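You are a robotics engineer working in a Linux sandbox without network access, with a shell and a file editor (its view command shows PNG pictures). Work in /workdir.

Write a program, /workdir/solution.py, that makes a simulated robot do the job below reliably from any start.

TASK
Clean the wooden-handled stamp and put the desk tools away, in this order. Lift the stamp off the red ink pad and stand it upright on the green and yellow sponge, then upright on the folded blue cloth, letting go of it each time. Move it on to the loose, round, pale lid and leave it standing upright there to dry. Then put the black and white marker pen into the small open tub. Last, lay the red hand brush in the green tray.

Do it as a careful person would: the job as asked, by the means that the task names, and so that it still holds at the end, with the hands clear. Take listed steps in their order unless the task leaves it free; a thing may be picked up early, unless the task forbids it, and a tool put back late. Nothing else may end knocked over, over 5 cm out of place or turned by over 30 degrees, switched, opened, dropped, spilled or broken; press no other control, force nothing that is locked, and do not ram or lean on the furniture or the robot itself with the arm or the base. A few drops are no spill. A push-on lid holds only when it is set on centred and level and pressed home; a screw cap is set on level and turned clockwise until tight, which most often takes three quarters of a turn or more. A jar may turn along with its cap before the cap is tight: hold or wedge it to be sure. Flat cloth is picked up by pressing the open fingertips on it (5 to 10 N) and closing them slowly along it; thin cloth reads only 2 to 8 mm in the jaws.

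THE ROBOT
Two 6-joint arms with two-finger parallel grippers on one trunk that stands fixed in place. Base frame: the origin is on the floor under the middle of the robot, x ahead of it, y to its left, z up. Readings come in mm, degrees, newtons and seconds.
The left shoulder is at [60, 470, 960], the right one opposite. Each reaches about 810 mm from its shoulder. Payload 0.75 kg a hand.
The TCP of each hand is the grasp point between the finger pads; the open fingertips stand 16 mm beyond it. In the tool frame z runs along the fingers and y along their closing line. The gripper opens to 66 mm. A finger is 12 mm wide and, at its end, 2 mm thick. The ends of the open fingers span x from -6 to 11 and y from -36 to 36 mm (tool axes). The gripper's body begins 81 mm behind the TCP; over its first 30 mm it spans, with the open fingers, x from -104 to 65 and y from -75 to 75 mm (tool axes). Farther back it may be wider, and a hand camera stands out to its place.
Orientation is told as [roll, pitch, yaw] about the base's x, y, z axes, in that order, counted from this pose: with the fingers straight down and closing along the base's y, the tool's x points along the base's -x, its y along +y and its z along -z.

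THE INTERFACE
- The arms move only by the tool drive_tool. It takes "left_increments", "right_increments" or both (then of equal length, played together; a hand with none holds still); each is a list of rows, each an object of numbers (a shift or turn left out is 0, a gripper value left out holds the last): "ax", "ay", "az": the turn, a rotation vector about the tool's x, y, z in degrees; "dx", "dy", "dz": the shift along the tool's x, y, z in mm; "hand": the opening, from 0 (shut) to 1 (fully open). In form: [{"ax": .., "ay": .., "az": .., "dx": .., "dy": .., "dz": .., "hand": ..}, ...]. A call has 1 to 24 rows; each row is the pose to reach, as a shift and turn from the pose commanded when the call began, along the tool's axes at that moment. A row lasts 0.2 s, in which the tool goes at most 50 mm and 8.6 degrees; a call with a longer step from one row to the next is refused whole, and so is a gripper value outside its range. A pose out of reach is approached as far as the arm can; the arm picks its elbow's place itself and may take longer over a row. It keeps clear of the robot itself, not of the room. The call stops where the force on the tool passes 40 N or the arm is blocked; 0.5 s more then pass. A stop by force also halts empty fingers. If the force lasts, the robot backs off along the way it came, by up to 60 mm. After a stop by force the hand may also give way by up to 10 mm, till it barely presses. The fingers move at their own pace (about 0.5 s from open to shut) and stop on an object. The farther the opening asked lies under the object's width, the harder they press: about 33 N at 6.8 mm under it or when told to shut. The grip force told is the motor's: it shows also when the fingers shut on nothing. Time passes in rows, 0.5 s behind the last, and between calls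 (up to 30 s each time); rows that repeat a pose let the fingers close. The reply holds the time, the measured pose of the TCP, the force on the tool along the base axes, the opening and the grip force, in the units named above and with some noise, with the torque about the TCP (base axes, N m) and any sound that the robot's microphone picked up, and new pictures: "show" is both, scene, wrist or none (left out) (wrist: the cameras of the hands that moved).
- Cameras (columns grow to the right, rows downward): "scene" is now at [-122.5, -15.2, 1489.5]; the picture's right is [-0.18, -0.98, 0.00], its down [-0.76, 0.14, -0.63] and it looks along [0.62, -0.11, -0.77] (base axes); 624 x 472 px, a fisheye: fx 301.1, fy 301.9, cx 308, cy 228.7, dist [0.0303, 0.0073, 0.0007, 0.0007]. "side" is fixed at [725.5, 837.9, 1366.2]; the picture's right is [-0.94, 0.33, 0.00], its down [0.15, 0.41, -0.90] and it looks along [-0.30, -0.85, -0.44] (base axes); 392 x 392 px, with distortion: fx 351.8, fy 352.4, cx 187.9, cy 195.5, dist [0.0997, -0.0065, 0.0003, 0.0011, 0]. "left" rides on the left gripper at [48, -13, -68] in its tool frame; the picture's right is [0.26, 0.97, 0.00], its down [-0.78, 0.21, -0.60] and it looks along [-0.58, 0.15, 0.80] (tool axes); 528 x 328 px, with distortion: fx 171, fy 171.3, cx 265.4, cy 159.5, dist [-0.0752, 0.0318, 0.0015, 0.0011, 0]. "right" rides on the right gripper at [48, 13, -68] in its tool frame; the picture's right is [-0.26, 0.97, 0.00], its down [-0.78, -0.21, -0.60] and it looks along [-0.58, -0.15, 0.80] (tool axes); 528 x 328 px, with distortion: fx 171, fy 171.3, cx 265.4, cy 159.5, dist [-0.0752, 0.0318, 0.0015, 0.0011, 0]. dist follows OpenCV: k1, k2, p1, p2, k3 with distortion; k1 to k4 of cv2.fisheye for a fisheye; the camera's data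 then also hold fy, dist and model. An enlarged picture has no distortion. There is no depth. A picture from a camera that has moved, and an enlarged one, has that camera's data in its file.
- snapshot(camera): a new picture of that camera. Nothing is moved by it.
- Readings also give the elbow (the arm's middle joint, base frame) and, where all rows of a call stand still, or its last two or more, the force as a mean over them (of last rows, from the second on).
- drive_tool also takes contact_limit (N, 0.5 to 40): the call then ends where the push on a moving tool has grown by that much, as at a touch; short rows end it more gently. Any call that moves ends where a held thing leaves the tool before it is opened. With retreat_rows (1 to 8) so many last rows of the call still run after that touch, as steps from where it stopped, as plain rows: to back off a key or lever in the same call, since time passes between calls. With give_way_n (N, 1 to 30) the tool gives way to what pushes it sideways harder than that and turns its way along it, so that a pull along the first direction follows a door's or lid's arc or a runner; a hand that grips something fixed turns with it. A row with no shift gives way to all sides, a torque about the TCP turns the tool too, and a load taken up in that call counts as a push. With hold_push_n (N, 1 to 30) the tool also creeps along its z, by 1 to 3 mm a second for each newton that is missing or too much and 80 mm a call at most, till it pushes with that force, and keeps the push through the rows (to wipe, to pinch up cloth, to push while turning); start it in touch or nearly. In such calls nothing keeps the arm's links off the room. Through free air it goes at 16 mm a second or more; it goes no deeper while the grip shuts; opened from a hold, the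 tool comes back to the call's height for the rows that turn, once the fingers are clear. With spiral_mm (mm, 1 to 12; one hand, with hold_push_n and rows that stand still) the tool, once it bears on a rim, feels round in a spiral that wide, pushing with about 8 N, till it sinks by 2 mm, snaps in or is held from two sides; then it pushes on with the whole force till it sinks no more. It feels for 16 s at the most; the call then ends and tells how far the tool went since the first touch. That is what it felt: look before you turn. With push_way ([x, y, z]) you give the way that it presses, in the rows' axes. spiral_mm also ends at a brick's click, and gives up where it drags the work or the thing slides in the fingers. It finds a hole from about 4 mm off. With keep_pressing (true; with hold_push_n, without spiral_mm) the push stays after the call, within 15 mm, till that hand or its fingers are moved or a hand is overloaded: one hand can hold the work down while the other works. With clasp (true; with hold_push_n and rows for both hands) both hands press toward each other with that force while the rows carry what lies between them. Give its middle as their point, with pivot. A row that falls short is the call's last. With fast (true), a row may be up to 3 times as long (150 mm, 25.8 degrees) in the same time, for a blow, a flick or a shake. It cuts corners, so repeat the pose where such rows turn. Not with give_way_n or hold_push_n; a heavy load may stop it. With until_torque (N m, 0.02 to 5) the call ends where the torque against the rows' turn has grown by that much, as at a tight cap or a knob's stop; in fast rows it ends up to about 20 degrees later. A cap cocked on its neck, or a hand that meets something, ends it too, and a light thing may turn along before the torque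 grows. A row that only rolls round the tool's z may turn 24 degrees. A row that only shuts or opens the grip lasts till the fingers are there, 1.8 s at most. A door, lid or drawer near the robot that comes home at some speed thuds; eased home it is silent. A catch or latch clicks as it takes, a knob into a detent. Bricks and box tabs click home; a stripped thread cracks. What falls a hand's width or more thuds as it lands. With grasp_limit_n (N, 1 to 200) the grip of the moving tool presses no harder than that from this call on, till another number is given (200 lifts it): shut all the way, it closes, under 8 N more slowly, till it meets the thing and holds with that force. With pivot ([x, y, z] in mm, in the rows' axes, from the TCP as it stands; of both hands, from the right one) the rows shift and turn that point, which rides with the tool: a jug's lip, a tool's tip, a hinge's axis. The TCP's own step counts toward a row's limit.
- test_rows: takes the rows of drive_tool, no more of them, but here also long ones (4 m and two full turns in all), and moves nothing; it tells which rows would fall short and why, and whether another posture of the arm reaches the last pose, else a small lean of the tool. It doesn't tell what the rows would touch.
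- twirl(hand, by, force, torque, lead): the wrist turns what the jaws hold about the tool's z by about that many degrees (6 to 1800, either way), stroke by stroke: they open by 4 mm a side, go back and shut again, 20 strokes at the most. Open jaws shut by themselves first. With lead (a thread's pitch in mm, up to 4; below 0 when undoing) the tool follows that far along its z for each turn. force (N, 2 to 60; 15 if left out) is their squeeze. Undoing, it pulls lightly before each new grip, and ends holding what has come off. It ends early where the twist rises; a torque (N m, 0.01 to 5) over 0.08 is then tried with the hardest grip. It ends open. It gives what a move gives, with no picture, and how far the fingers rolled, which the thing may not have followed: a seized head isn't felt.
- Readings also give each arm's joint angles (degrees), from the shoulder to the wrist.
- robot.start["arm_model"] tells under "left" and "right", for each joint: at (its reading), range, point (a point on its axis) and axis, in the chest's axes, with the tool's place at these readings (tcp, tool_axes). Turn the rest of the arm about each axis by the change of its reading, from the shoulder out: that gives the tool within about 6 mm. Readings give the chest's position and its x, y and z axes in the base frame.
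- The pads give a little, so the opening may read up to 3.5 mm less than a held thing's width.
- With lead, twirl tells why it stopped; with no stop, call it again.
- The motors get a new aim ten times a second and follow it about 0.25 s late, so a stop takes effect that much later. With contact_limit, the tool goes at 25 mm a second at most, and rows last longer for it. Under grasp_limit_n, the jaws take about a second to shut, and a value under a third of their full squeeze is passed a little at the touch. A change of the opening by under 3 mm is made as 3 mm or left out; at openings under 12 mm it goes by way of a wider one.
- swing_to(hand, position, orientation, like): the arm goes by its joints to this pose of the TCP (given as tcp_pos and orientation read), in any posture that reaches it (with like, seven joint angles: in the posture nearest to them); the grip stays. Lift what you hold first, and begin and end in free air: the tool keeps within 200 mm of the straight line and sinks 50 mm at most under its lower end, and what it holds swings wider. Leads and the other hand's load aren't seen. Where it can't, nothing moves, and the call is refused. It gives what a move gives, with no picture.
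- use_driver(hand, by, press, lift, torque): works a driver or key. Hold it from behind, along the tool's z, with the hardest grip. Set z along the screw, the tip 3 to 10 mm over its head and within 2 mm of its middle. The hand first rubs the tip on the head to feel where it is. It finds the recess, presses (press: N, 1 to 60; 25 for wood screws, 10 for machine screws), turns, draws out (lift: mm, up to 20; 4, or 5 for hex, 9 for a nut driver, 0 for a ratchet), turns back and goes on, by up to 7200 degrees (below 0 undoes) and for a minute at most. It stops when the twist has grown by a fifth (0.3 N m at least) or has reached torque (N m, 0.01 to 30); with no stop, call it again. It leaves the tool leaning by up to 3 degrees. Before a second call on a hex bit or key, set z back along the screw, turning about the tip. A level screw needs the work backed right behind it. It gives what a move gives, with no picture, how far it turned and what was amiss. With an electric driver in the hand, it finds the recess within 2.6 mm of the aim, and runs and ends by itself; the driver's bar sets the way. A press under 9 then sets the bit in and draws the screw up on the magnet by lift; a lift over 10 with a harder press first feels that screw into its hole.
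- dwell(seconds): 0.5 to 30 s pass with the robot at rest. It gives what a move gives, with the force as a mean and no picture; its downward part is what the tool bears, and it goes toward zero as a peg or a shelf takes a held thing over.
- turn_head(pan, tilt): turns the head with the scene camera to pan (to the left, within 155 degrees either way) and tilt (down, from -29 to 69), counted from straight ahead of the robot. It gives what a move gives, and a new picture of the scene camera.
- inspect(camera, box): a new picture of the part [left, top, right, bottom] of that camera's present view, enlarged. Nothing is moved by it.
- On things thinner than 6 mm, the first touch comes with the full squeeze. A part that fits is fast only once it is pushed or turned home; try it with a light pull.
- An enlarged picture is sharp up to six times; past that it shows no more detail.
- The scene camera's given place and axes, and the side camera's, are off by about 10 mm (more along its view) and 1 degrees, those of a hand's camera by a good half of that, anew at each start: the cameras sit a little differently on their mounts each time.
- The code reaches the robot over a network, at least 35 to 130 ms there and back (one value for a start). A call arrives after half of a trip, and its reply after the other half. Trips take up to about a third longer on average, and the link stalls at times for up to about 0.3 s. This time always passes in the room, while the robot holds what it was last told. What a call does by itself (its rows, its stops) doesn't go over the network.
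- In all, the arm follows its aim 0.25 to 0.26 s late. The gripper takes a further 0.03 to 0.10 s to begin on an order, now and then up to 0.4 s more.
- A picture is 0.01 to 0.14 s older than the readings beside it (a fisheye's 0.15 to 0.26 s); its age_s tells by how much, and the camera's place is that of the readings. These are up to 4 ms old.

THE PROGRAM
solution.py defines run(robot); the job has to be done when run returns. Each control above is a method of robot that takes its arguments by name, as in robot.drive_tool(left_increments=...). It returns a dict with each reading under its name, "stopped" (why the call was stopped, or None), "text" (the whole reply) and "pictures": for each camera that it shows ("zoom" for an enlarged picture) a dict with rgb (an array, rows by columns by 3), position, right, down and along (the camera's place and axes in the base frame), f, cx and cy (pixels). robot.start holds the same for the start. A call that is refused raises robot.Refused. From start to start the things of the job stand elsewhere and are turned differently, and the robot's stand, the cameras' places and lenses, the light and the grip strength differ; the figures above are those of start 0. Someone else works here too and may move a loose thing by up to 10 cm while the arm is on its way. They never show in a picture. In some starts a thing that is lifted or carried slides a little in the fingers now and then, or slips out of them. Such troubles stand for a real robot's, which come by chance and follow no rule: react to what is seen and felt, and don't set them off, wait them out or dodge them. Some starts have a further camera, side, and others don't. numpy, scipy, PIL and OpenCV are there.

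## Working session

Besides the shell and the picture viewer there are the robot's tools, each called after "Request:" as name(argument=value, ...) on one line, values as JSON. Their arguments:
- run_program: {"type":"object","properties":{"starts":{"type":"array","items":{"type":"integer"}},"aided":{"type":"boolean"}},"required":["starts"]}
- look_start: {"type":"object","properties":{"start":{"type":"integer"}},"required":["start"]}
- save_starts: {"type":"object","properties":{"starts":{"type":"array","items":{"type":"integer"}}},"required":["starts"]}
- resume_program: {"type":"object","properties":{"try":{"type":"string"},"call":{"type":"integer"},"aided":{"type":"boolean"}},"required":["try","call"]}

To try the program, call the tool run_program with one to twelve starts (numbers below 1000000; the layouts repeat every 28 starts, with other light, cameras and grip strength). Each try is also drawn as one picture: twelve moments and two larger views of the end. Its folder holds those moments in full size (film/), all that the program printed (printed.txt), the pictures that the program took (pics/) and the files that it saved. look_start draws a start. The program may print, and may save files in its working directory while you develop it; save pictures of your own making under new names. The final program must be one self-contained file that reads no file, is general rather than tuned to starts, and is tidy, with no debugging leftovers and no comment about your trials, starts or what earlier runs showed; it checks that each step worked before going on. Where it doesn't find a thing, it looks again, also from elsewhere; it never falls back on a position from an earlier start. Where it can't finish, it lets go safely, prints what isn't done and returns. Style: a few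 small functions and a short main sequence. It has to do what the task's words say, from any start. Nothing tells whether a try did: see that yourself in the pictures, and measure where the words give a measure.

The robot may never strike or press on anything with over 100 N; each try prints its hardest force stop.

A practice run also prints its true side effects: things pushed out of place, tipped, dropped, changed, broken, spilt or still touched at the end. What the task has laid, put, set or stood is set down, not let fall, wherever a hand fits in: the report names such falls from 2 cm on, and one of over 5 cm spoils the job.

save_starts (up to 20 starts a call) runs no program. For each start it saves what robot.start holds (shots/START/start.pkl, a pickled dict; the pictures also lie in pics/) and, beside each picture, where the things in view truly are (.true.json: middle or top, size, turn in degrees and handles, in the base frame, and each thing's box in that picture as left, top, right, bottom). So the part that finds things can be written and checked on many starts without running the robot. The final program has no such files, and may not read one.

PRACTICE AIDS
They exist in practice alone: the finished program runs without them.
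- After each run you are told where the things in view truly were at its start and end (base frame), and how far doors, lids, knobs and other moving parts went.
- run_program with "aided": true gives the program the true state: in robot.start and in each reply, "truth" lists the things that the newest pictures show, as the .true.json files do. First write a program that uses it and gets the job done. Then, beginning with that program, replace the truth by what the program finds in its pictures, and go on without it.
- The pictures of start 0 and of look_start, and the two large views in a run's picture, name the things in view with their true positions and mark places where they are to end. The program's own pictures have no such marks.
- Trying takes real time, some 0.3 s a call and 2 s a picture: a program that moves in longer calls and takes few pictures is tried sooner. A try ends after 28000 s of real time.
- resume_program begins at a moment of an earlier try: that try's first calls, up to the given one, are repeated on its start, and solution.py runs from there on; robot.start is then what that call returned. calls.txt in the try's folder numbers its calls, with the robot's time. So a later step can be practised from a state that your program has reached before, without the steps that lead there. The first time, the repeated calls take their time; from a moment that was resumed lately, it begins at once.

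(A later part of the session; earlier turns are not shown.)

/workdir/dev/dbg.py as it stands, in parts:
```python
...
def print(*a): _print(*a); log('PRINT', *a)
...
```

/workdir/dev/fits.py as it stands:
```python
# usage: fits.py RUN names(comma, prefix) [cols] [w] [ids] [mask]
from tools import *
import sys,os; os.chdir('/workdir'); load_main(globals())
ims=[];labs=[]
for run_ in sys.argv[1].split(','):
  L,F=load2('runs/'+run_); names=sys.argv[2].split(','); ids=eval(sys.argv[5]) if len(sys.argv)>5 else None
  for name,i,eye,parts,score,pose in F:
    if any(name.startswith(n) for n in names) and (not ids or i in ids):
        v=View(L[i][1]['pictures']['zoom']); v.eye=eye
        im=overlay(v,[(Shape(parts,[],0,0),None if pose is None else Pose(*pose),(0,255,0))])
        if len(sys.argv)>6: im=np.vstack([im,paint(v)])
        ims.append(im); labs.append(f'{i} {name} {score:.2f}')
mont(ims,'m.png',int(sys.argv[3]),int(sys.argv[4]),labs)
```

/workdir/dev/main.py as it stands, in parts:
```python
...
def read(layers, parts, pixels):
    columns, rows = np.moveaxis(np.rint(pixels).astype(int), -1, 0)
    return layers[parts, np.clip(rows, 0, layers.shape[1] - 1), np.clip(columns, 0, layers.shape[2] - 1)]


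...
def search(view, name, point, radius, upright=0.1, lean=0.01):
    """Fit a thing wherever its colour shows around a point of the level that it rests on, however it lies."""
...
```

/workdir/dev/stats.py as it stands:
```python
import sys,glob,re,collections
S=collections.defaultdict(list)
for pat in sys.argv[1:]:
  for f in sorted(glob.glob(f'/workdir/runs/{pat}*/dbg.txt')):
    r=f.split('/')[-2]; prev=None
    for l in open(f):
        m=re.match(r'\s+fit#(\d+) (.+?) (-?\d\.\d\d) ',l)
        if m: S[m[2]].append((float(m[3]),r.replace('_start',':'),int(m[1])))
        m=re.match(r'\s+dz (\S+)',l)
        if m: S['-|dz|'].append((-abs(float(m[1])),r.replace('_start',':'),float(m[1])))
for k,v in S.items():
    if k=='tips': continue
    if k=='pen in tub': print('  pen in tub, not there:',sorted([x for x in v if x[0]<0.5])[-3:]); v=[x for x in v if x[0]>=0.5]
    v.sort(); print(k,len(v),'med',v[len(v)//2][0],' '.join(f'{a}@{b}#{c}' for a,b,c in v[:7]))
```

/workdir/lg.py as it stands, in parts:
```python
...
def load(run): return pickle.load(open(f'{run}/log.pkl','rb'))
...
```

Request:
run_program(starts=[199,204,206,59,49,35,210,211,212,214], aided=true)

```text
start 199: the program ran to its end; ended at 279 s after 207 calls; force stops 0; side effects: none; picture: runs/034_start199/film.png
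truly, at the start (base frame, mm): rubber stamp middle [274.0, 105.0, 913.0], turned -90.0 degrees; sponge middle [567.0, 187.0, 876.0]; folded cleaning cloth middle [569.0, -5.0, 870.0], turned -47.0 degrees; lid middle [290.0, -55.0, 865.0], turned -90.0 degrees; marker pen middle [268.0, -188.0, 869.0], turned 21.0 degrees; tub top [539.0, -206.0, 864.0], turned -124.0 degrees; hand brush middle [251.0, -505.0, 899.0], turned 79.0 degrees; display tray top [455.0, -497.0, 864.0], turned 99.0 degrees; kitchen scale middle [555.0, 480.0, 869.0], turned 0.0 degrees; delivery note middle [420.0, 305.0, 860.0], turned -90.0 degrees; empty label core middle [530.0, 285.0, 891.0], turned -90.0 degrees; kitchen scale tare button middle [610.0, 394.0, 879.0], slid to -0.0 (shut 0.0, open 2.0); small bowl cover tub middle [539.0, -206.0, 894.0], turned -124.0 degrees; display tray middle [455.0, -497.0, 880.0], turned 99.0 degrees; print key middle [693.0, 412.0, 901.0], slid to -0.0 (shut 0.0, open 4.0); clear key middle [693.0, 354.0, 901.0], slid to -0.0 (shut 0.0, open 4.0)
truly, at the end (base frame, mm): rubber stamp middle [293.0, -54.0, 908.0], turned -52.0 degrees; sponge middle [566.0, 187.0, 876.0]; folded cleaning cloth middle [570.0, -6.0, 870.0], turned -47.0 degrees; lid middle [291.0, -52.0, 865.0], turned -90.0 degrees; marker pen middle [554.0, -197.0, 918.0], turned 45.0 degrees; tub top [540.0, -207.0, 864.0], turned -124.0 degrees; hand brush middle [453.0, -503.0, 903.0], turned 97.0 degrees; display tray top [455.0, -497.0, 864.0], turned 99.0 degrees; kitchen scale middle [555.0, 480.0, 869.0], turned 0.0 degrees; delivery note middle [420.0, 305.0, 860.0], turned -90.0 degrees; empty label core middle [530.0, 285.0, 891.0], turned -90.0 degrees
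truly, parts that move: kitchen scale tare button slides from 0 (shut) to 2 (open) mm: -0 at the start, -0 to -0 on the way, -0 at the end; print key slides from 0 (shut) to 4 (open) mm: -0 at the start, -0 to -0 on the way, -0 at the end; clear key slides from 0 (shut) to 4 (open) mm: -0 at the start, -0 to -0 on the way, -0 at the end; top bench drawer slides from 0 (shut) to 400 (open) mm: 0 at the start, 0 to 0 on the way, 0 at the end; front carton flap turns from 0 (shut) to 150 (open) degrees: 128 at the start, 128 to 128 on the way, 128 at the end; left carton flap turns from 0 (shut) to 150 (open) degrees: 108 at the start, 108 to 108 on the way, 108 at the end; station power switch turns from -12 (shut) to 12 (open) degrees: 12 at the start, 12 to 12 on the way, 12 at the end; right carton flap turns from 0 (shut) to 150 (open) degrees: 112 at the start, 112 to 112 on the way, 112 at the end
The stamp is on the sponge.
The stamp is on the cloth.
The stamp is on the lid.
The pen is in the tub.
The brush is in the tray.
Done.

start 204: the program ran to its end; ended at 239 s after 171 calls; force stops 0; side effects: none; picture: runs/034_start204/film.png
truly, at the start (base frame, mm): rubber stamp middle [424.0, 296.0, 913.0], turned -90.0 degrees; sponge middle [735.0, 362.0, 876.0]; folded cleaning cloth middle [666.0, 156.0, 870.0], turned 133.0 degrees; lid middle [440.0, 136.0, 865.0], turned -90.0 degrees; marker pen middle [381.0, -114.0, 869.0], turned 92.0 degrees; tub top [428.0, 21.0, 864.0], turned 112.0 degrees; hand brush middle [383.0, -387.0, 899.0], turned 79.0 degrees; display tray top [619.0, -284.0, 864.0], turned -83.0 degrees; small bowl cover tub middle [428.0, 21.0, 894.0], turned 112.0 degrees; ink pad middle [460.0, 296.0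, 868.0], turned -90.0 degrees
truly, at the end (base frame, mm): rubber stamp middle [447.0, 137.0, 908.0], turned -105.0 degrees; sponge middle [734.0, 361.0, 876.0]; folded cleaning cloth middle [664.0, 155.0, 870.0], turned 133.0 degrees; lid middle [441.0, 134.0, 865.0], turned -90.0 degrees; marker pen middle [435.0, 40.0, 918.0], turned 80.0 degrees; tub top [429.0, 24.0, 864.0], turned 112.0 degrees; hand brush middle [594.0, -306.0, 903.0], turned 98.0 degrees; display tray top [619.0, -284.0, 864.0], turned -83.0 degrees; delivery note middle [570.0, 496.0, 860.0], turned -90.0 degrees; ink pad middle [458.0, 293.0, 868.0], turned -90.0 degrees
truly, parts that move: top bench drawer slides from 0 (shut) to 400 (open) mm: 0 at the start, 0 to 0 on the way, 0 at the end; front carton flap turns from 0 (shut) to 150 (open) degrees: 128 at the start, 128 to 128 on the way, 128 at the end; kitchen scale tare button slides from 0 (shut) to 2 (open) mm: -0 at the start, -0 to -0 on the way, -0 at the end; left carton flap turns from 0 (shut) to 150 (open) degrees: 108 at the start, 108 to 108 on the way, 108 at the end; clear key slides from 0 (shut) to 4 (open) mm: -0 at the start, -0 to -0 on the way, -0 at the end; station power switch turns from -12 (shut) to 12 (open) degrees: 12 at the start, 12 to 12 on the way, 12 at the end; print key slides from 0 (shut) to 4 (open) mm: -0 at the start, -0 to -0 on the way, -0 at the end; right carton flap turns from 0 (shut) to 150 (open) degrees: 112 at the start, 112 to 112 on the way, 112 at the end
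The stamp is on the sponge.
The stamp is on the cloth.
The stamp is on the lid.
The pen is in the tub.
The brush is in the tray.
Done.

start 206: the program ran to its end; ended at 236 s after 190 calls; force stops 0; side effects: none; picture: runs/034_start206/film.png
truly, at the start (base frame, mm): rubber stamp middle [324.0, 218.0, 913.0], turned -90.0 degrees; sponge middle [497.0, 274.0, 876.0]; folded cleaning cloth middle [510.0, 88.0, 870.0], turned 0.0 degrees; lid middle [340.0, 58.0, 865.0], turned -90.0 degrees; marker pen middle [271.0, -113.0, 869.0], turned 102.0 degrees; tub top [437.0, -82.0, 864.0], turned 179.0 degrees; hand brush middle [330.0, -281.0, 899.0], turned -90.0 degrees; display tray top [461.0, -329.0, 864.0], turned 87.0 degrees; small bowl cover tub middle [437.0, -82.0, 894.0], turned 179.0 degrees; ink pad middle [360.0, 218.0, 868.0], turned -90.0 degrees; display tray middle [461.0, -329.0, 880.0], turned 87.0 degrees
truly, at the end (base frame, mm): rubber stamp middle [342.0, 56.0, 908.0], turned -102.0 degrees; sponge middle [497.0, 277.0, 876.0]; folded cleaning cloth middle [511.0, 89.0, 870.0], turned 0.0 degrees; lid middle [341.0, 57.0, 865.0], turned -90.0 degrees; marker pen middle [440.0, -64.0, 919.0], turned 78.0 degrees; tub top [439.0, -80.0, 864.0], turned 179.0 degrees; hand brush middle [467.0, -316.0, 903.0], turned -92.0 degrees; display tray top [461.0, -329.0, 864.0], turned 87.0 degrees; delivery note middle [470.0, 418.0, 860.0], turned -90.0 degrees; empty label core middle [580.0, 398.0, 891.0], turned -90.0 degrees; kitchen scale middle [605.0, 593.0, 869.0], turned 0.0 degrees; ink pad middle [361.0, 221.0, 868.0], turned -91.0 degrees
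truly, parts that move: kitchen scale tare button slides from 0 (shut) to 2 (open) mm: -0 at the start, -0 to -0 on the way, -0 at the end; top bench drawer slides from 0 (shut) to 400 (open) mm: 0 at the start, 0 to 0 on the way, 0 at the end; front carton flap turns from 0 (shut) to 150 (open) degrees: 128 at the start, 128 to 128 on the way, 128 at the end; clear key slides from 0 (shut) to 4 (open) mm: -0 at the start, -0 to -0 on the way, -0 at the end; left carton flap turns from 0 (shut) to 150 (open) degrees: 108 at the start, 108 to 108 on the way, 108 at the end; print key slides from 0 (shut) to 4 (open) mm: -0 at the start, -0 to -0 on the way, -0 at the end; right carton flap turns from 0 (shut) to 150 (open) degrees: 112 at the start, 112 to 112 on the way, 112 at the end; left cupboard door turns from 0 (shut) to 105 (open) degrees: 0 at the start, 0 to 0 on the way, 0 at the end
The stamp is on the sponge.
The stamp is on the cloth.
The stamp is on the lid.
The pen is in the tub.
The brush is in the tray.
Done.

start 59: the program ran to its end; ended at 261 s after 207 calls; force stops 0; side effects: none; picture: runs/034_start59/film.png
truly, at the start (base frame, mm): rubber stamp middle [274.0, 105.0, 913.0], turned -90.0 degrees; sponge middle [567.0, 187.0, 876.0]; folded cleaning cloth middle [569.0, -5.0, 870.0], turned -47.0 degrees; lid middle [290.0, -55.0, 865.0], turned -90.0 degrees; marker pen middle [268.0, -188.0, 869.0], turned 21.0 degrees; tub top [539.0, -206.0, 864.0], turned -124.0 degrees; hand brush middle [251.0, -505.0, 899.0], turned 79.0 degrees; display tray top [455.0, -497.0, 864.0], turned 99.0 degrees; ink pad middle [310.0, 105.0, 868.0], turned -90.0 degrees; small bowl cover tub middle [539.0, -206.0, 894.0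], turned -124.0 degrees; delivery note middle [420.0, 305.0, 860.0], turned -90.0 degrees; display tray middle [455.0, -497.0, 880.0], turned 99.0 degrees; empty label core middle [530.0, 285.0, 891.0], turned -90.0 degrees; front carton flap middle [694.0, 55.0, 1007.0], turned to 128.0 degrees (shut 0.0, open 150.0)
truly, at the end (base frame, mm): rubber stamp middle [294.0, -56.0, 908.0], turned -57.0 degrees; sponge middle [566.0, 187.0, 876.0]; folded cleaning cloth middle [568.0, -7.0, 870.0], turned -47.0 degrees; lid middle [290.0, -52.0, 865.0], turned -90.0 degrees; marker pen middle [550.0, -194.0, 919.0], turned 45.0 degrees; tub top [540.0, -207.0, 864.0], turned -125.0 degrees; hand brush middle [459.0, -510.0, 903.0], turned 96.0 degrees; display tray top [455.0, -497.0, 864.0], turned 99.0 degrees; kitchen scale middle [555.0, 480.0, 869.0], turned 0.0 degrees; delivery note middle [420.0, 305.0, 860.0], turned -90.0 degrees; empty label core middle [530.0, 285.0, 891.0], turned -90.0 degrees
truly, parts that move: front carton flap turns from 0 (shut) to 150 (open) degrees: 128 at the start, 128 to 128 on the way, 128 at the end; kitchen scale tare button slides from 0 (shut) to 2 (open) mm: -0 at the start, -0 to -0 on the way, -0 at the end; top bench drawer slides from 0 (shut) to 400 (open) mm: 0 at the start, 0 to 0 on the way, 0 at the end; left carton flap turns from 0 (shut) to 150 (open) degrees: 108 at the start, 108 to 108 on the way, 108 at the end; clear key slides from 0 (shut) to 4 (open) mm: -0 at the start, -0 to -0 on the way, -0 at the end; station power switch turns from -12 (shut) to 12 (open) degrees: 12 at the start, 12 to 12 on the way, 12 at the end; print key slides from 0 (shut) to 4 (open) mm: -0 at the start, -0 to -0 on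 the way, -0 at the end; right carton flap turns from 0 (shut) to 150 (open) degrees: 112 at the start, 112 to 112 on the way, 112 at the end
The stamp is on the sponge.
The stamp is on the cloth.
The stamp is on the lid.
pen to tub: the pen is not where it was
The pen is in the tub.
The brush is in the tray.
Done.

start 49: the program ran to its end; ended at 239 s after 174 calls; force stops 0; side effects: none; picture: runs/034_start49/film.png
truly, at the start (base frame, mm): rubber stamp middle [274.0, 67.0, 913.0], turned -90.0 degrees; sponge middle [528.0, 109.0, 876.0]; folded cleaning cloth middle [547.0, -76.0, 870.0], turned -86.0 degrees; lid middle [290.0, -93.0, 865.0], turned -90.0 degrees; marker pen middle [291.0, -234.0, 869.0], turned -18.0 degrees; tub top [417.0, -237.0, 864.0], turned -98.0 degrees; hand brush middle [244.0, -495.0, 899.0], turned -93.0 degrees; display tray top [445.0, -587.0, 864.0], turned -106.0 degrees; small bowl cover tub middle [417.0, -237.0, 894.0], turned -98.0 degrees; display tray middle [445.0, -587.0, 880.0], turned -106.0 degrees; delivery note middle [420.0, 267.0, 860.0], turned -90.0 degrees; kitchen scale middle [555.0, 442.0, 869.0], turned 0.0 degrees; empty label core middle [530.0, 247.0, 891.0], turned -90.0 degrees
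truly, at the end (base frame, mm): rubber stamp middle [295.0, -90.0, 908.0], turned -57.0 degrees; sponge middle [528.0, 110.0, 876.0]; folded cleaning cloth middle [547.0, -76.0, 870.0], turned -86.0 degrees; lid middle [292.0, -92.0, 865.0], turned -89.0 degrees; marker pen middle [426.0, -220.0, 918.0], turned -127.0 degrees; tub top [419.0, -235.0, 864.0], turned -98.0 degrees; hand brush middle [454.0, -578.0, 903.0], turned -108.0 degrees; display tray top [445.0, -587.0, 864.0], turned -106.0 degrees; kitchen scale middle [555.0, 442.0, 869.0], turned 0.0 degrees; delivery note middle [420.0, 267.0, 860.0], turned -90.0 degrees
truly, parts that move: kitchen scale tare button slides from 0 (shut) to 2 (open) mm: -0 at the start, -0 to -0 on the way, -0 at the end; top bench drawer slides from 0 (shut) to 400 (open) mm: 0 at the start, 0 to 0 on the way, 0 at the end; front carton flap turns from 0 (shut) to 150 (open) degrees: 128 at the start, 128 to 128 on the way, 128 at the end; clear key slides from 0 (shut) to 4 (open) mm: -0 at the start, -0 to -0 on the way, -0 at the end; left carton flap turns from 0 (shut) to 150 (open) degrees: 108 at the start, 108 to 108 on the way, 108 at the end; print key slides from 0 (shut) to 4 (open) mm: -0 at the start, -0 to -0 on the way, -0 at the end; station power switch turns from -12 (shut) to 12 (open) degrees: 12 at the start, 12 to 12 on the way, 12 at the end; right carton flap turns from 0 (shut) to 150 (open) degrees: 112 at the start, 112 to 112 on the way, 112 at the end
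The stamp is on the sponge.
The stamp is on the cloth.
The stamp is on the lid.
The pen is in the tub.
The brush is in the tray.
Done.

start 35: the program ran to its end; ended at 248 s after 194 calls; force stops 0; side effects: none; picture: runs/034_start35/film.png
truly, at the start (base frame, mm): rubber stamp middle [274.0, 21.0, 913.0], turned -90.0 degrees; sponge middle [573.0, 89.0, 876.0]; folded cleaning cloth middle [460.0, -109.0, 870.0], turned 0.0 degrees; lid middle [290.0, -139.0, 865.0], turned -90.0 degrees; marker pen middle [315.0, -267.0, 869.0], turned 177.0 degrees; tub top [501.0, -279.0, 864.0], turned -10.0 degrees; hand brush middle [282.0, -572.0, 899.0], turned 83.0 degrees; display tray top [505.0, -551.0, 864.0], turned 84.0 degrees; display tray middle [505.0, -551.0, 880.0], turned 84.0 degrees; small bowl cover tub middle [501.0, -279.0, 894.0], turned -10.0 degrees; kitchen scale middle [555.0, 396.0, 869.0], turned 0.0 degrees; delivery note middle [420.0, 221.0, 860.0], turned -90.0 degrees; empty label core middle [530.0, 201.0, 891.0], turned -90.0 degrees; kitchen scale tare button middle [610.0, 310.0, 879.0], slid to -0.0 (shut 0.0, open 2.0)
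truly, at the end (base frame, mm): rubber stamp middle [292.0, -139.0, 908.0], turned -70.0 degrees; sponge middle [573.0, 89.0, 876.0]; folded cleaning cloth middle [459.0, -107.0, 870.0], turned 0.0 degrees; lid middle [290.0, -138.0, 865.0], turned -90.0 degrees; marker pen middle [508.0, -263.0, 918.0], turned -113.0 degrees; tub top [501.0, -278.0, 864.0], turned -10.0 degrees; hand brush middle [517.0, -566.0, 903.0], turned 87.0 degrees; display tray top [505.0, -551.0, 864.0], turned 84.0 degrees; kitchen scale middle [555.0, 396.0, 869.0], turned 0.0 degrees
truly, parts that move: kitchen scale tare button slides from 0 (shut) to 2 (open) mm: -0 at the start, -0 to -0 on the way, -0 at the end; top bench drawer slides from 0 (shut) to 400 (open) mm: 0 at the start, 0 to 0 on the way, 0 at the end; front carton flap turns from 0 (shut) to 150 (open) degrees: 128 at the start, 128 to 128 on the way, 128 at the end; left carton flap turns from 0 (shut) to 150 (open) degrees: 108 at the start, 108 to 108 on the way, 108 at the end; clear key slides from 0 (shut) to 4 (open) mm: -0 at the start, -0 to -0 on the way, -0 at the end; print key slides from 0 (shut) to 4 (open) mm: -0 at the start, -0 to -0 on the way, -0 at the end; station power switch turns from -12 (shut) to 12 (open) degrees: 12 at the start, 12 to 12 on the way, 12 at the end; right carton flap turns from 0 (shut) to 150 (open) degrees: 112 at the start, 112 to 112 on the way, 112 at the end
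The stamp is on the sponge.
The stamp is on the cloth.
The stamp is on the lid.
The pen is in the tub.
The brush is in the tray.
Done.

start 210: the program ran to its end; ended at 228 s after 175 calls; force stops 0; side effects: none; picture: runs/034_start210/film.png
truly, at the start (base frame, mm): rubber stamp middle [274.0, 84.0, 913.0], turned -90.0 degrees; sponge middle [547.0, 128.0, 876.0]; folded cleaning cloth middle [460.0, -46.0, 870.0], turned 0.0 degrees; lid middle [290.0, -76.0, 865.0], turned -90.0 degrees; marker pen middle [224.0, -227.0, 869.0], turned 87.0 degrees; tub top [415.0, -211.0, 864.0], turned -97.0 degrees; hand brush middle [255.0, -545.0, 899.0], turned 89.0 degrees; display tray top [443.0, -504.0, 864.0], turned 75.0 degrees; small bowl cover tub middle [415.0, -211.0, 894.0], turned -97.0 degrees; display tray middle [443.0, -504.0, 880.0], turned 75.0 degrees; delivery note middle [420.0, 284.0, 860.0], turned -90.0 degrees; kitchen scale middle [555.0, 459.0, 869.0], turned 0.0 degrees; empty label core middle [530.0, 264.0, 891.0], turned -90.0 degrees
truly, at the end (base frame, mm): rubber stamp middle [286.0, -76.0, 908.0], turned -71.0 degrees; sponge middle [547.0, 128.0, 876.0]; folded cleaning cloth middle [460.0, -46.0, 870.0], turned 0.0 degrees; lid middle [291.0, -75.0, 865.0], turned -90.0 degrees; marker pen middle [428.0, -196.0, 918.0], turned 54.0 degrees; tub top [417.0, -209.0, 864.0], turned -97.0 degrees; hand brush middle [442.0, -518.0, 903.0], turned 71.0 degrees; display tray top [443.0, -504.0, 864.0], turned 75.0 degrees; kitchen scale middle [555.0, 459.0, 869.0], turned 0.0 degrees; delivery note middle [420.0, 284.0, 860.0], turned -90.0 degrees
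truly, parts that move: kitchen scale tare button slides from 0 (shut) to 2 (open) mm: -0 at the start, -0 to -0 on the way, -0 at the end; top bench drawer slides from 0 (shut) to 400 (open) mm: 0 at the start, 0 to 0 on the way, 0 at the end; front carton flap turns from 0 (shut) to 150 (open) degrees: 128 at the start, 128 to 128 on the way, 128 at the end; clear key slides from 0 (shut) to 4 (open) mm: -0 at the start, -0 to -0 on the way, -0 at the end; left carton flap turns from 0 (shut) to 150 (open) degrees: 108 at the start, 108 to 108 on the way, 108 at the end; print key slides from 0 (shut) to 4 (open) mm: -0 at the start, -0 to -0 on the way, -0 at the end; station power switch turns from -12 (shut) to 12 (open) degrees: 12 at the start, 12 to 12 on the way, 12 at the end; right carton flap turns from 0 (shut) to 150 (open) degrees: 112 at the start, 112 to 112 on the way, 112 at the end
The stamp is on the sponge.
The stamp is on the cloth.
The stamp is on the lid.
The pen is in the tub.
The brush is in the tray.
Done.

start 211: the program ran to its end; ended at 239 s after 186 calls; force stops 0; side effects: none; picture: runs/034_start211/film.png
truly, at the start (base frame, mm): rubber stamp middle [274.0, 124.0, 913.0], turned -90.0 degrees; sponge middle [517.0, 177.0, 876.0]; folded cleaning cloth middle [460.0, -6.0, 870.0], turned 0.0 degrees; lid middle [290.0, -36.0, 865.0], turned -90.0 degrees; marker pen middle [270.0, -206.0, 869.0], turned -90.0 degrees; tub top [492.0, -232.0, 864.0], turned 103.0 degrees; hand brush middle [280.0, -375.0, 899.0], turned -90.0 degrees; display tray top [436.0, -533.0, 864.0], turned 102.0 degrees; kitchen scale middle [555.0, 499.0, 869.0], turned 0.0 degrees; delivery note middle [420.0, 324.0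, 860.0], turned -90.0 degrees; small bowl cover tub middle [492.0, -232.0, 894.0], turned 103.0 degrees; empty label core middle [530.0, 304.0, 891.0], turned -90.0 degrees; kitchen scale tare button middle [610.0, 413.0, 879.0], slid to -0.0 (shut 0.0, open 2.0); print key middle [693.0, 412.0, 901.0], slid to -0.0 (shut 0.0, open 4.0); display tray middle [436.0, -533.0, 880.0], turned 102.0 degrees; clear key middle [693.0, 354.0, 901.0], slid to -0.0 (shut 0.0, open 4.0)
truly, at the end (base frame, mm): rubber stamp middle [294.0, -30.0, 908.0], turned -69.0 degrees; sponge middle [517.0, 178.0, 876.0]; folded cleaning cloth middle [460.0, -7.0, 870.0], turned 0.0 degrees; lid middle [290.0, -34.0, 865.0], turned -90.0 degrees; marker pen middle [496.0, -214.0, 917.0], turned -111.0 degrees; tub top [493.0, -232.0, 864.0], turned 102.0 degrees; hand brush middle [450.0, -528.0, 903.0], turned -78.0 degrees; display tray top [436.0, -533.0, 864.0], turned 102.0 degrees; kitchen scale middle [555.0, 499.0, 869.0], turned 0.0 degrees; delivery note middle [420.0, 324.0, 860.0], turned -90.0 degrees; empty label core middle [530.0, 304.0, 891.0], turned -90.0 degrees; kitchen scale tare button middle [610.0, 413.0, 879.0], slid to -0.0 (shut 0.0, open 2.0)
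truly, parts that move: kitchen scale tare button slides from 0 (shut) to 2 (open) mm: -0 at the start, -0 to -0 on the way, -0 at the end; print key slides from 0 (shut) to 4 (open) mm: -0 at the start, -0 to -0 on the way, -0 at the end; clear key slides from 0 (shut) to 4 (open) mm: -0 at the start, -0 to -0 on the way, -0 at the end; top bench drawer slides from 0 (shut) to 400 (open) mm: 0 at the start, 0 to 0 on the way, 0 at the end; front carton flap turns from 0 (shut) to 150 (open) degrees: 128 at the start, 128 to 128 on the way, 128 at the end; left carton flap turns from 0 (shut) to 150 (open) degrees: 108 at the start, 108 to 108 on the way, 108 at the end; right carton flap turns from 0 (shut) to 150 (open) degrees: 112 at the start, 112 to 112 on the way, 112 at the end; left cupboard door turns from 0 (shut) to 105 (open) degrees: 0 at the start, 0 to 0 on the way, 0 at the end
The stamp is on the sponge.
The stamp is on the cloth.
The stamp is on the lid.
The pen is in the tub.
The brush is in the tray.
Done.

start 212: the program ran to its end; ended at 265 s after 193 calls; force stops 0; side effects: none; picture: runs/034_start212/film.png
truly, at the start (base frame, mm): rubber stamp middle [274.0, 183.0, 913.0], turned -90.0 degrees; sponge middle [499.0, 223.0, 876.0]; folded cleaning cloth middle [528.0, 52.0, 870.0], turned -174.0 degrees; lid middle [290.0, 23.0, 865.0], turned -90.0 degrees; marker pen middle [247.0, -99.0, 869.0], turned 148.0 degrees; tub top [448.0, -136.0, 864.0], turned 45.0 degrees; hand brush middle [236.0, -432.0, 899.0], turned 94.0 degrees; display tray top [439.0, -400.0, 864.0], turned -92.0 degrees; small bowl cover tub middle [448.0, -136.0, 894.0], turned 45.0 degrees; ink pad middle [310.0, 183.0, 868.0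], turned -90.0 degrees; display tray middle [439.0, -400.0, 880.0], turned -92.0 degrees; front carton flap middle [694.0, 55.0, 1007.0], turned to 128.0 degrees (shut 0.0, open 150.0); delivery note middle [420.0, 383.0, 860.0], turned -90.0 degrees; empty label core middle [530.0, 363.0, 891.0], turned -90.0 degrees
truly, at the end (base frame, mm): rubber stamp middle [288.0, 22.0, 908.0], turned -99.0 degrees; sponge middle [499.0, 223.0, 876.0]; folded cleaning cloth middle [528.0, 52.0, 870.0], turned -174.0 degrees; lid middle [292.0, 21.0, 865.0], turned -90.0 degrees; marker pen middle [455.0, -117.0, 918.0], turned -110.0 degrees; tub top [449.0, -133.0, 864.0], turned 45.0 degrees; hand brush middle [437.0, -407.0, 903.0], turned 90.0 degrees; display tray top [439.0, -400.0, 864.0], turned -92.0 degrees; delivery note middle [420.0, 383.0, 860.0], turned -90.0 degrees; kitchen scale middle [555.0, 558.0, 869.0], turned 0.0 degrees; empty label core middle [530.0, 363.0, 891.0], turned -90.0 degrees
truly, parts that move: front carton flap turns from 0 (shut) to 150 (open) degrees: 128 at the start, 128 to 128 on the way, 128 at the end; kitchen scale tare button slides from 0 (shut) to 2 (open) mm: -0 at the start, -0 to -0 on the way, -0 at the end; top bench drawer slides from 0 (shut) to 400 (open) mm: 0 at the start, 0 to 0 on the way, 0 at the end; clear key slides from 0 (shut) to 4 (open) mm: -0 at the start, -0 to -0 on the way, -0 at the end; print key slides from 0 (shut) to 4 (open) mm: -0 at the start, -0 to -0 on the way, -0 at the end; left carton flap turns from 0 (shut) to 150 (open) degrees: 108 at the start, 108 to 108 on the way, 108 at the end; station power switch turns from -12 (shut) to 12 (open) degrees: 12 at the start, 12 to 12 on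 the way, 12 at the end; right carton flap turns from 0 (shut) to 150 (open) degrees: 112 at the start, 112 to 112 on the way, 112 at the end
The stamp is on the sponge.
The stamp is on the cloth.
The stamp is on the lid.
pen to tub: the pen is not where it was
The pen is in the tub.
The brush is in the tray.
Done.

start 214: the program ran to its end; ended at 251 s after 180 calls; force stops 0; side effects: none; picture: runs/034_start214/film.png
truly, at the start (base frame, mm): rubber stamp middle [274.0, 38.0, 913.0], turned -90.0 degrees; sponge middle [462.0, 107.0, 876.0]; folded cleaning cloth middle [537.0, -86.0, 870.0], turned -71.0 degrees; lid middle [290.0, -122.0, 865.0], turned -90.0 degrees; marker pen middle [270.0, -292.0, 869.0], turned -90.0 degrees; tub top [486.0, -271.0, 864.0], turned 144.0 degrees; hand brush middle [232.0, -593.0, 899.0], turned -91.0 degrees; display tray top [380.0, -569.0, 864.0], turned -95.0 degrees; kitchen scale middle [555.0, 413.0, 869.0], turned 0.0 degrees; delivery note middle [420.0, 238.0, 860.0], turned -90.0 degrees; small bowl cover tub middle [486.0, -271.0, 894.0], turned 144.0 degrees; display tray middle [380.0, -569.0, 880.0], turned -95.0 degrees; empty label core middle [530.0, 218.0, 891.0], turned -90.0 degrees
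truly, at the end (base frame, mm): rubber stamp middle [292.0, -121.0, 908.0], turned -71.0 degrees; sponge middle [461.0, 107.0, 876.0]; folded cleaning cloth middle [538.0, -86.0, 870.0], turned -72.0 degrees; lid middle [292.0, -121.0, 865.0], turned -90.0 degrees; marker pen middle [502.0, -258.0, 918.0], turned -134.0 degrees; hand brush middle [384.0, -559.0, 903.0], turned -95.0 degrees; display tray top [380.0, -569.0, 864.0], turned -95.0 degrees; kitchen scale middle [555.0, 413.0, 869.0], turned 0.0 degrees; delivery note middle [420.0, 238.0, 860.0], turned -90.0 degrees
truly, parts that move: top bench drawer slides from 0 (shut) to 400 (open) mm: 0 at the start, 0 to 0 on the way, 0 at the end; front carton flap turns from 0 (shut) to 150 (open) degrees: 128 at the start, 128 to 128 on the way, 128 at the end; clear key slides from 0 (shut) to 4 (open) mm: -0 at the start, -0 to -0 on the way, -0 at the end; left carton flap turns from 0 (shut) to 150 (open) degrees: 108 at the start, 108 to 108 on the way, 108 at the end; kitchen scale tare button slides from 0 (shut) to 2 (open) mm: -0 at the start, -0 to -0 on the way, -0 at the end; right carton flap turns from 0 (shut) to 150 (open) degrees: 112 at the start, 112 to 112 on the way, 112 at the end; right cupboard door turns from 0 (shut) to 105 (open) degrees: 0 at the start, 0 to 0 on the way, 0 at the end; left cupboard door turns from 0 (shut) to 105 (open) degrees: 0 at the start, 0 to 0 on the way, 0 at the end
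The stamp is on the sponge.
The stamp is on the cloth.
The stamp is on the lid.
The pen is in the tub.
The brush is in the tray.
Done.
```

```bash
cd /workdir && cat > dev/margins.py <<'E'
import sys,glob,re,numpy as np
np.set_printoptions(suppress=True)
for pat in sys.argv[1:]:
  for f in sorted(glob.glob(f'/workdir/runs/{pat}_*/dbg.txt')):
    L=open(f).read().splitlines(); s=f.split('/')[-2].split('start')[1]+':'; tub=None
    for k,l in enumerate(L):
        m=re.match(r'\s+fit#\d+ tub \S+ \(.*?\) (\(.*\))',l)
        if m: tub=np.array(eval(m[1])[0])
        m=re.match(r'\s+truth left stamp (\(.*\))',l)
        if m:
            a=np.array(eval(m[1])[0]); b=np.array(eval(re.search(r'(\(.*\))',L[k+1])[1])[0]); s+=' %s(%d,%d)'%(L[k+1].split()[2][:2],*(a-b)[:2])
        m=re.match(r'\s+truth down pen (\(.*\))',l)
        if m:
            c,yaw,t=eval(m[1]); u=np.array([np.cos(np.radians(yaw)),np.sin(np.radians(yaw))]); az=np.array(c[:2])-[60,-470]
            if u@az<0: u=-u
            tl=np.array(c[:2])-64*np.cos(np.radians(t))*u; s+=' | pen tail r%d l%d z%d tilt%d'%((tl-tub[:2])@u,np.cross(np.r_[u,0],np.r_[tl-tub[:2],0])[2],c[2]-64*np.sin(np.radians(t))-864,t)
        m=re.match(r'\s+fit#\d+ held:pen (\S+)',l)
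        if m: s+=' s'+m[1]
        if 'truth grasped brush' in l: s+=' | brush tcp'+re.search(r'\[\s*(-?\d+)\s+(-?\d+)\s+(\d+)\]',L[k-2])[3]
        m=re.match(r'\s+truth down brush (\(.*\))',l)
        if m: s+=' tilt%d %s'%(eval(m[1])[2],L[k+1].strip())
    print(s)
E
python3 dev/margins.py 034; python3 dev/stats.py 034 | cut -c1-130
```

```text
199: sp(2,-13) cl(-7,-4) li(2,-2) s0.39 s0.55 | pen tail r-17 l-9 z6 tilt62 | brush tcp921 tilt2 dz 1.5
204: sp(7,2) cl(-7,-4) li(6,3) s0.48 | pen tail r-19 l-6 z12 tilt63 | brush tcp917 tilt3 dz -2.4
206: sp(-1,-8) cl(-5,4) li(1,-1) s0.35 s0.42 | pen tail r-11 l-9 z6 tilt62 | brush tcp917 tilt1 dz -1.0
210: sp(7,5) cl(-7,8) li(-5,-1) s0.52 s0.49 | pen tail r-18 l-1 z12 tilt61 | brush tcp925 tilt1 dz 1.6
211: sp(1,-6) cl(2,3) li(4,4) s0.71 s0.75 | pen tail r-8 l-12 z9 tilt64 | brush tcp922 tilt1 dz -5.5
212: sp(2,-13) cl(-6,-12) li(-4,1) s0.79 s0.75 | pen tail r-17 l0 z5 tilt65 | brush tcp923 tilt2 dz 2.1
214: sp(2,0) cl(-2,0) li(0,0) s0.79 s0.83 s0.82 | pen tail r-16 l-3 z13 tilt66 | brush tcp924 tilt0 dz 0.1
35: sp(6,2) cl(-3,0) li(2,-1) s0.80 s0.80 s0.79 | pen tail r-7 l0 z14 tilt65 | brush tcp922 tilt2 dz -2.0
49: sp(-2,0) cl(-13,9) li(3,2) s0.83 s0.82 | pen tail r-15 l4 z19 tilt64 | brush tcp923 tilt4 dz -0.1
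59: sp(-2,-10) cl(-3,5) li(4,-4) s0.56 s0.54 s0.60 s0.53 | pen tail r-4 l-11 z2 tilt71 | brush tcp916 tilt1 dz -0.2
core 10 med 0.96 0.96@034:199#6 0.96@034:204#7 0.96@034:206#7 0.96@034:210#6 0.96@034:211#6 0.96@034:212#6 0.96@034:214#6
stamp 80 med 0.9 0.53@034:199#10 0.57@034:204#11 0.64@034:204#7 0.66@034:206#11 0.67@034:199#6 0.71@034:210#10 0.72@034:212#10
pen 22 med 0.78 0.57@034:49#103 0.58@034:59#117 0.67@034:199#120 0.7@034:212#122 0.72@034:212#105 0.73@034:211#7 0.74@034:199#7
brush 40 med 0.83 0.64@034:214#148 0.65@034:214#8 0.66@034:204#133 0.69@034:49#8 0.7@034:49#137 0.73@034:59#175 0.74@034:204#9
sponge 53 med 0.7 0.38@034:199#38 0.41@034:210#30 0.42@034:199#43 0.43@034:59#38 0.44@034:214#36 0.46@034:199#28 0.48@034:199#9
cloth 56 med 0.74 0.46@034:199#74 0.53@034:210#55 0.54@034:210#59 0.57@034:212#59 0.57@034:212#68 0.58@034:49#64 0.58@034:59#70
tub 79 med 0.77 0.04@034:35#105 0.14@034:214#101 0.22@034:59#165 0.24@034:204#123 0.27@034:49#102 0.28@034:199#119 0.3@034:206#140
lid 64 med 0.77 0.47@034:211#100 0.55@034:204#87 0.57@034:211#96 0.58@034:35#98 0.58@034:49#95 0.6@034:212#97 0.61@034:211#92
tray 70 med 0.68 0.0@034:199#159 0.37@034:199#8 0.37@034:199#157 0.38@034:199#199 0.38@034:199#206 0.41@034:199#163 0.41@034:199#1
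hand:stamp 60 med 0.83 0.15@034:204#47 0.47@034:35#44 0.47@034:59#46 0.53@034:199#51 0.54@034:204#44 0.54@034:59#87 0.57@034:214#4
held:stamp 43 med 0.38 0.19@034:204#29 0.26@034:199#70 0.26@034:35#93 0.27@034:199#63 0.27@034:211#96 0.27@034:214#89 0.28@034:210
-|dz| 50 med -1.0 -5.5@034:211#-5.5 -4.6@034:35#4.6 -3.3@034:204#-3.3 -3.1@034:49#3.1 -2.7@034:211#-2.7 -2.5@034:204#2.5 -2.4@034:
hand:pen 24 med 0.82 -1.0@034:59#122 -0.83@034:212#113 0.06@034:49#108 0.2@034:211#114 0.25@034:35#117 0.55@034:211#111 0.67@034:2
held:pen 23 med 0.71 0.35@034:206#133 0.39@034:199#140 0.42@034:206#137 0.48@034:204#120 0.49@034:210#123 0.52@034:210#118 0.53@03
hand:brush 20 med 0.87 0.53@034:204#137 0.62@034:211#154 0.69@034:212#165 0.69@034:214#153 0.71@034:211#152 0.71@034:49#142 0.77@0
held:brush 17 med 0.67 0.44@034:199#185 0.47@034:59#190 0.49@034:204#152 0.52@034:199#190 0.56@034:35#177 0.6@034:35#173 0.65@034:
hand:search:stamp 1 med 0.6 0.6@034:204#44
hand:search:brush 1 med 0.74 0.74@034:204#137
hand:search:pen 1 med 0.55 0.55@034:211#111
```

```bash
cd /workdir && grep -n 'tray' runs/034_start199/dbg.txt | cut -c1-120 | head -12; python3 dev/fits.py 034_start199 tray,sponge 3 440 8,9,157,163,28,38 mask
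```

```text
13:   fit#8 tray 0.37 ([487, -529, 860], 99) ([455.0, -497.0, 880.0], 99.0, 0)
228:   fit#157 tray 0.37 ([494, -509, 860], 99) ([455.0, -497.0, 880.0], 99.0, 0)
232:   fit#159 tray 0.00 None ([455.0, -497.0, 880.0], 99.0, 0)
236:   fit#163 tray 0.41 ([477, -521, 860], 99) ([455.0, -497.0, 880.0], 99.0, 0)
240:   fit#167 tray 0.80 ([449, -525, 860], 100) ([455.0, -497.0, 880.0], 99.0, 0)
243:== brush tray right
264:   fit#185 tray 0.43 ([483, -510, 860], 99) ([455.0, -497.0, 880.0], 99.0, 0)
271:   fit#190 tray 0.41 ([483, -510, 860], 99) ([455.0, -497.0, 880.0], 99.0, 0)
280:   fit#194 tray 0.42 ([483, -510, 860], 99) ([455.0, -497.0, 880.0], 99.0, 0)
286:   truth left tray ([455.0, -497.0, 880.0], 99.0, 0)
287:   fit#199 tray 0.38 ([483, -510, 860], 99) ([455.0, -497.0, 880.0], 99.0, 0)
290:PRINT The brush is in the tray.
```

View /workdir/m.png

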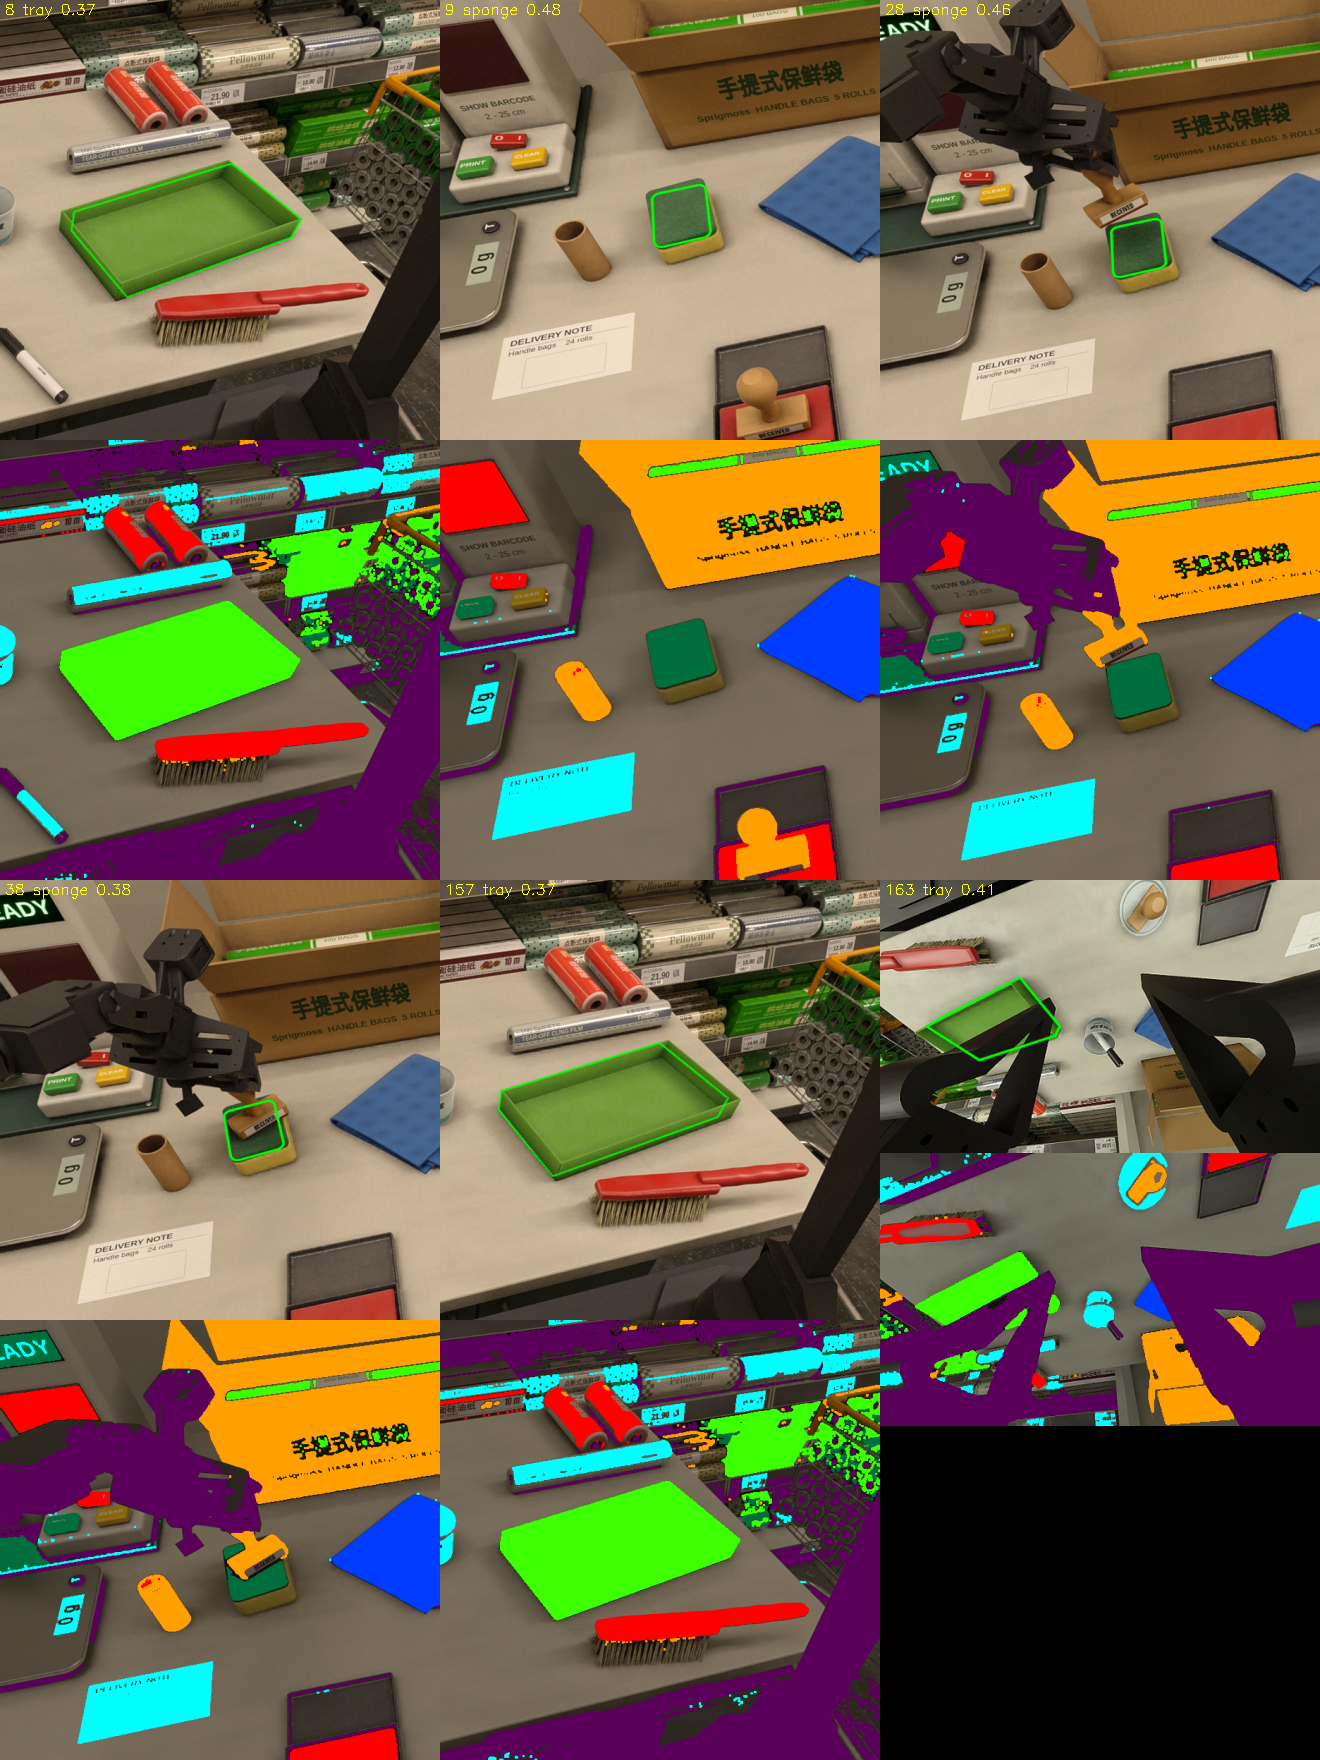

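```bash
cd /workdir && python3 - <<'E'
import json,glob,collections,numpy as np
S=collections.defaultdict(list)
for f in sorted(glob.glob('shots/*/pics/*scene*.true.json')+glob.glob('shots/*/*scene*.true.json')):
    T=json.load(open(f)); T=T if isinstance(T,list) else T.get('things',T)
    for t in T:
        if t['name'] in('sponge','display tray','folded cleaning cloth','lid','small bowl cover tub'):
            if 'corners' in t:
                q=np.array(t['corners']); S[t['name']+' corners'].append(tuple(sorted(np.round([np.linalg.norm(q[1]-q[0]),np.linalg.norm(q[2]-q[1])]).tolist()))+(q[0][2],))
            S[t['name']].append(str(t.get('size')))
for k,v in S.items(): print(k,collections.Counter(v).most_common(5))
E
grep -h 'fit#.* \(tray\|sponge\) ' runs/0{18,19,20,21,22,33,34}_*/dbg.txt | awk '{split($1,a,"#"); if (a[2]<10) print $2,$3}' | sort -k1,1 -k2,2n | awk '{s[$1]=s[$1]" "$2} END{for(k in s) print k, s[k]}'
```

```text
sponge corners [((62.0, 90.0, np.float64(863.0)), 5), ((62.0, 90.0, np.float64(877.0)), 4), ((62.0, 91.0, np.float64(863.0)), 4), ((61.0, 90.0, np.float64(863.0)), 3), ((66.0, 90.0, np.float64(889.0)), 3)]
sponge [('None', 40)]
folded cleaning cloth [('[161.0, 168.0, 20.0]', 40)]
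lid [('[90.0, 90.0, 10.0]', 40)]
display tray [('[327.0, 167.0]', 40), ('[335.0, 175.0, 40.0]', 35)]
small bowl cover tub [('[82.0, 82.0, 67.0]', 40)]
sponge  0.48 0.49 0.49 0.50 0.50 0.52 0.55 0.60 0.64 0.64 0.66 0.66 0.66 0.66 0.66 0.67 0.67 0.71 0.72 0.74 0.75 0.75 0.77 0.78 0.79 0.80 0.80 0.81 0.82 0.83 0.83 0.85 0.86 0.86 0.90 0.90 0.92 0.92 0.93 0.95 0.95 0.95 0.95 0.96 0.96 0.96 0.97 0.97 0.98 0.98 0.98 0.98 0.98 0.98 0.98 0.98 0.98 0.98 0.98 0.98 0.98 0.98 0.98 0.98 0.98 0.98 0.98 0.98 0.98 0.98 0.98 0.98 0.98 0.98 0.98 0.98 0.98 0.98 0.98 0.98 0.98 0.98 0.98 0.98 0.98 0.98 0.98 0.98 0.98 0.98 0.98 0.98 0.98 0.98 0.98 0.98 0.98 0.98 0.98 0.98 0.98 0.99 1.00 1.00 1.00 1.00 1.00 1.00 1.00 1.00 1.00 1.00
tray  0.37 0.37 0.41 0.46 0.49 0.51 0.52 0.55 0.56 0.61 0.65 0.69 0.70 0.71 0.71 0.72 0.73 0.73 0.74 0.76 0.77 0.77 0.80 0.81 0.81 0.82 0.83 0.84 0.85 0.85 0.86 0.86 0.86 0.87 0.87 0.88 0.88 0.88 0.88 0.89 0.89 0.90 0.90 0.90 0.91 0.92 0.92 0.92 0.92 0.92 0.93 0.93 0.93 0.93 0.94 0.95 0.95 0.96 0.97 0.98 0.98
```

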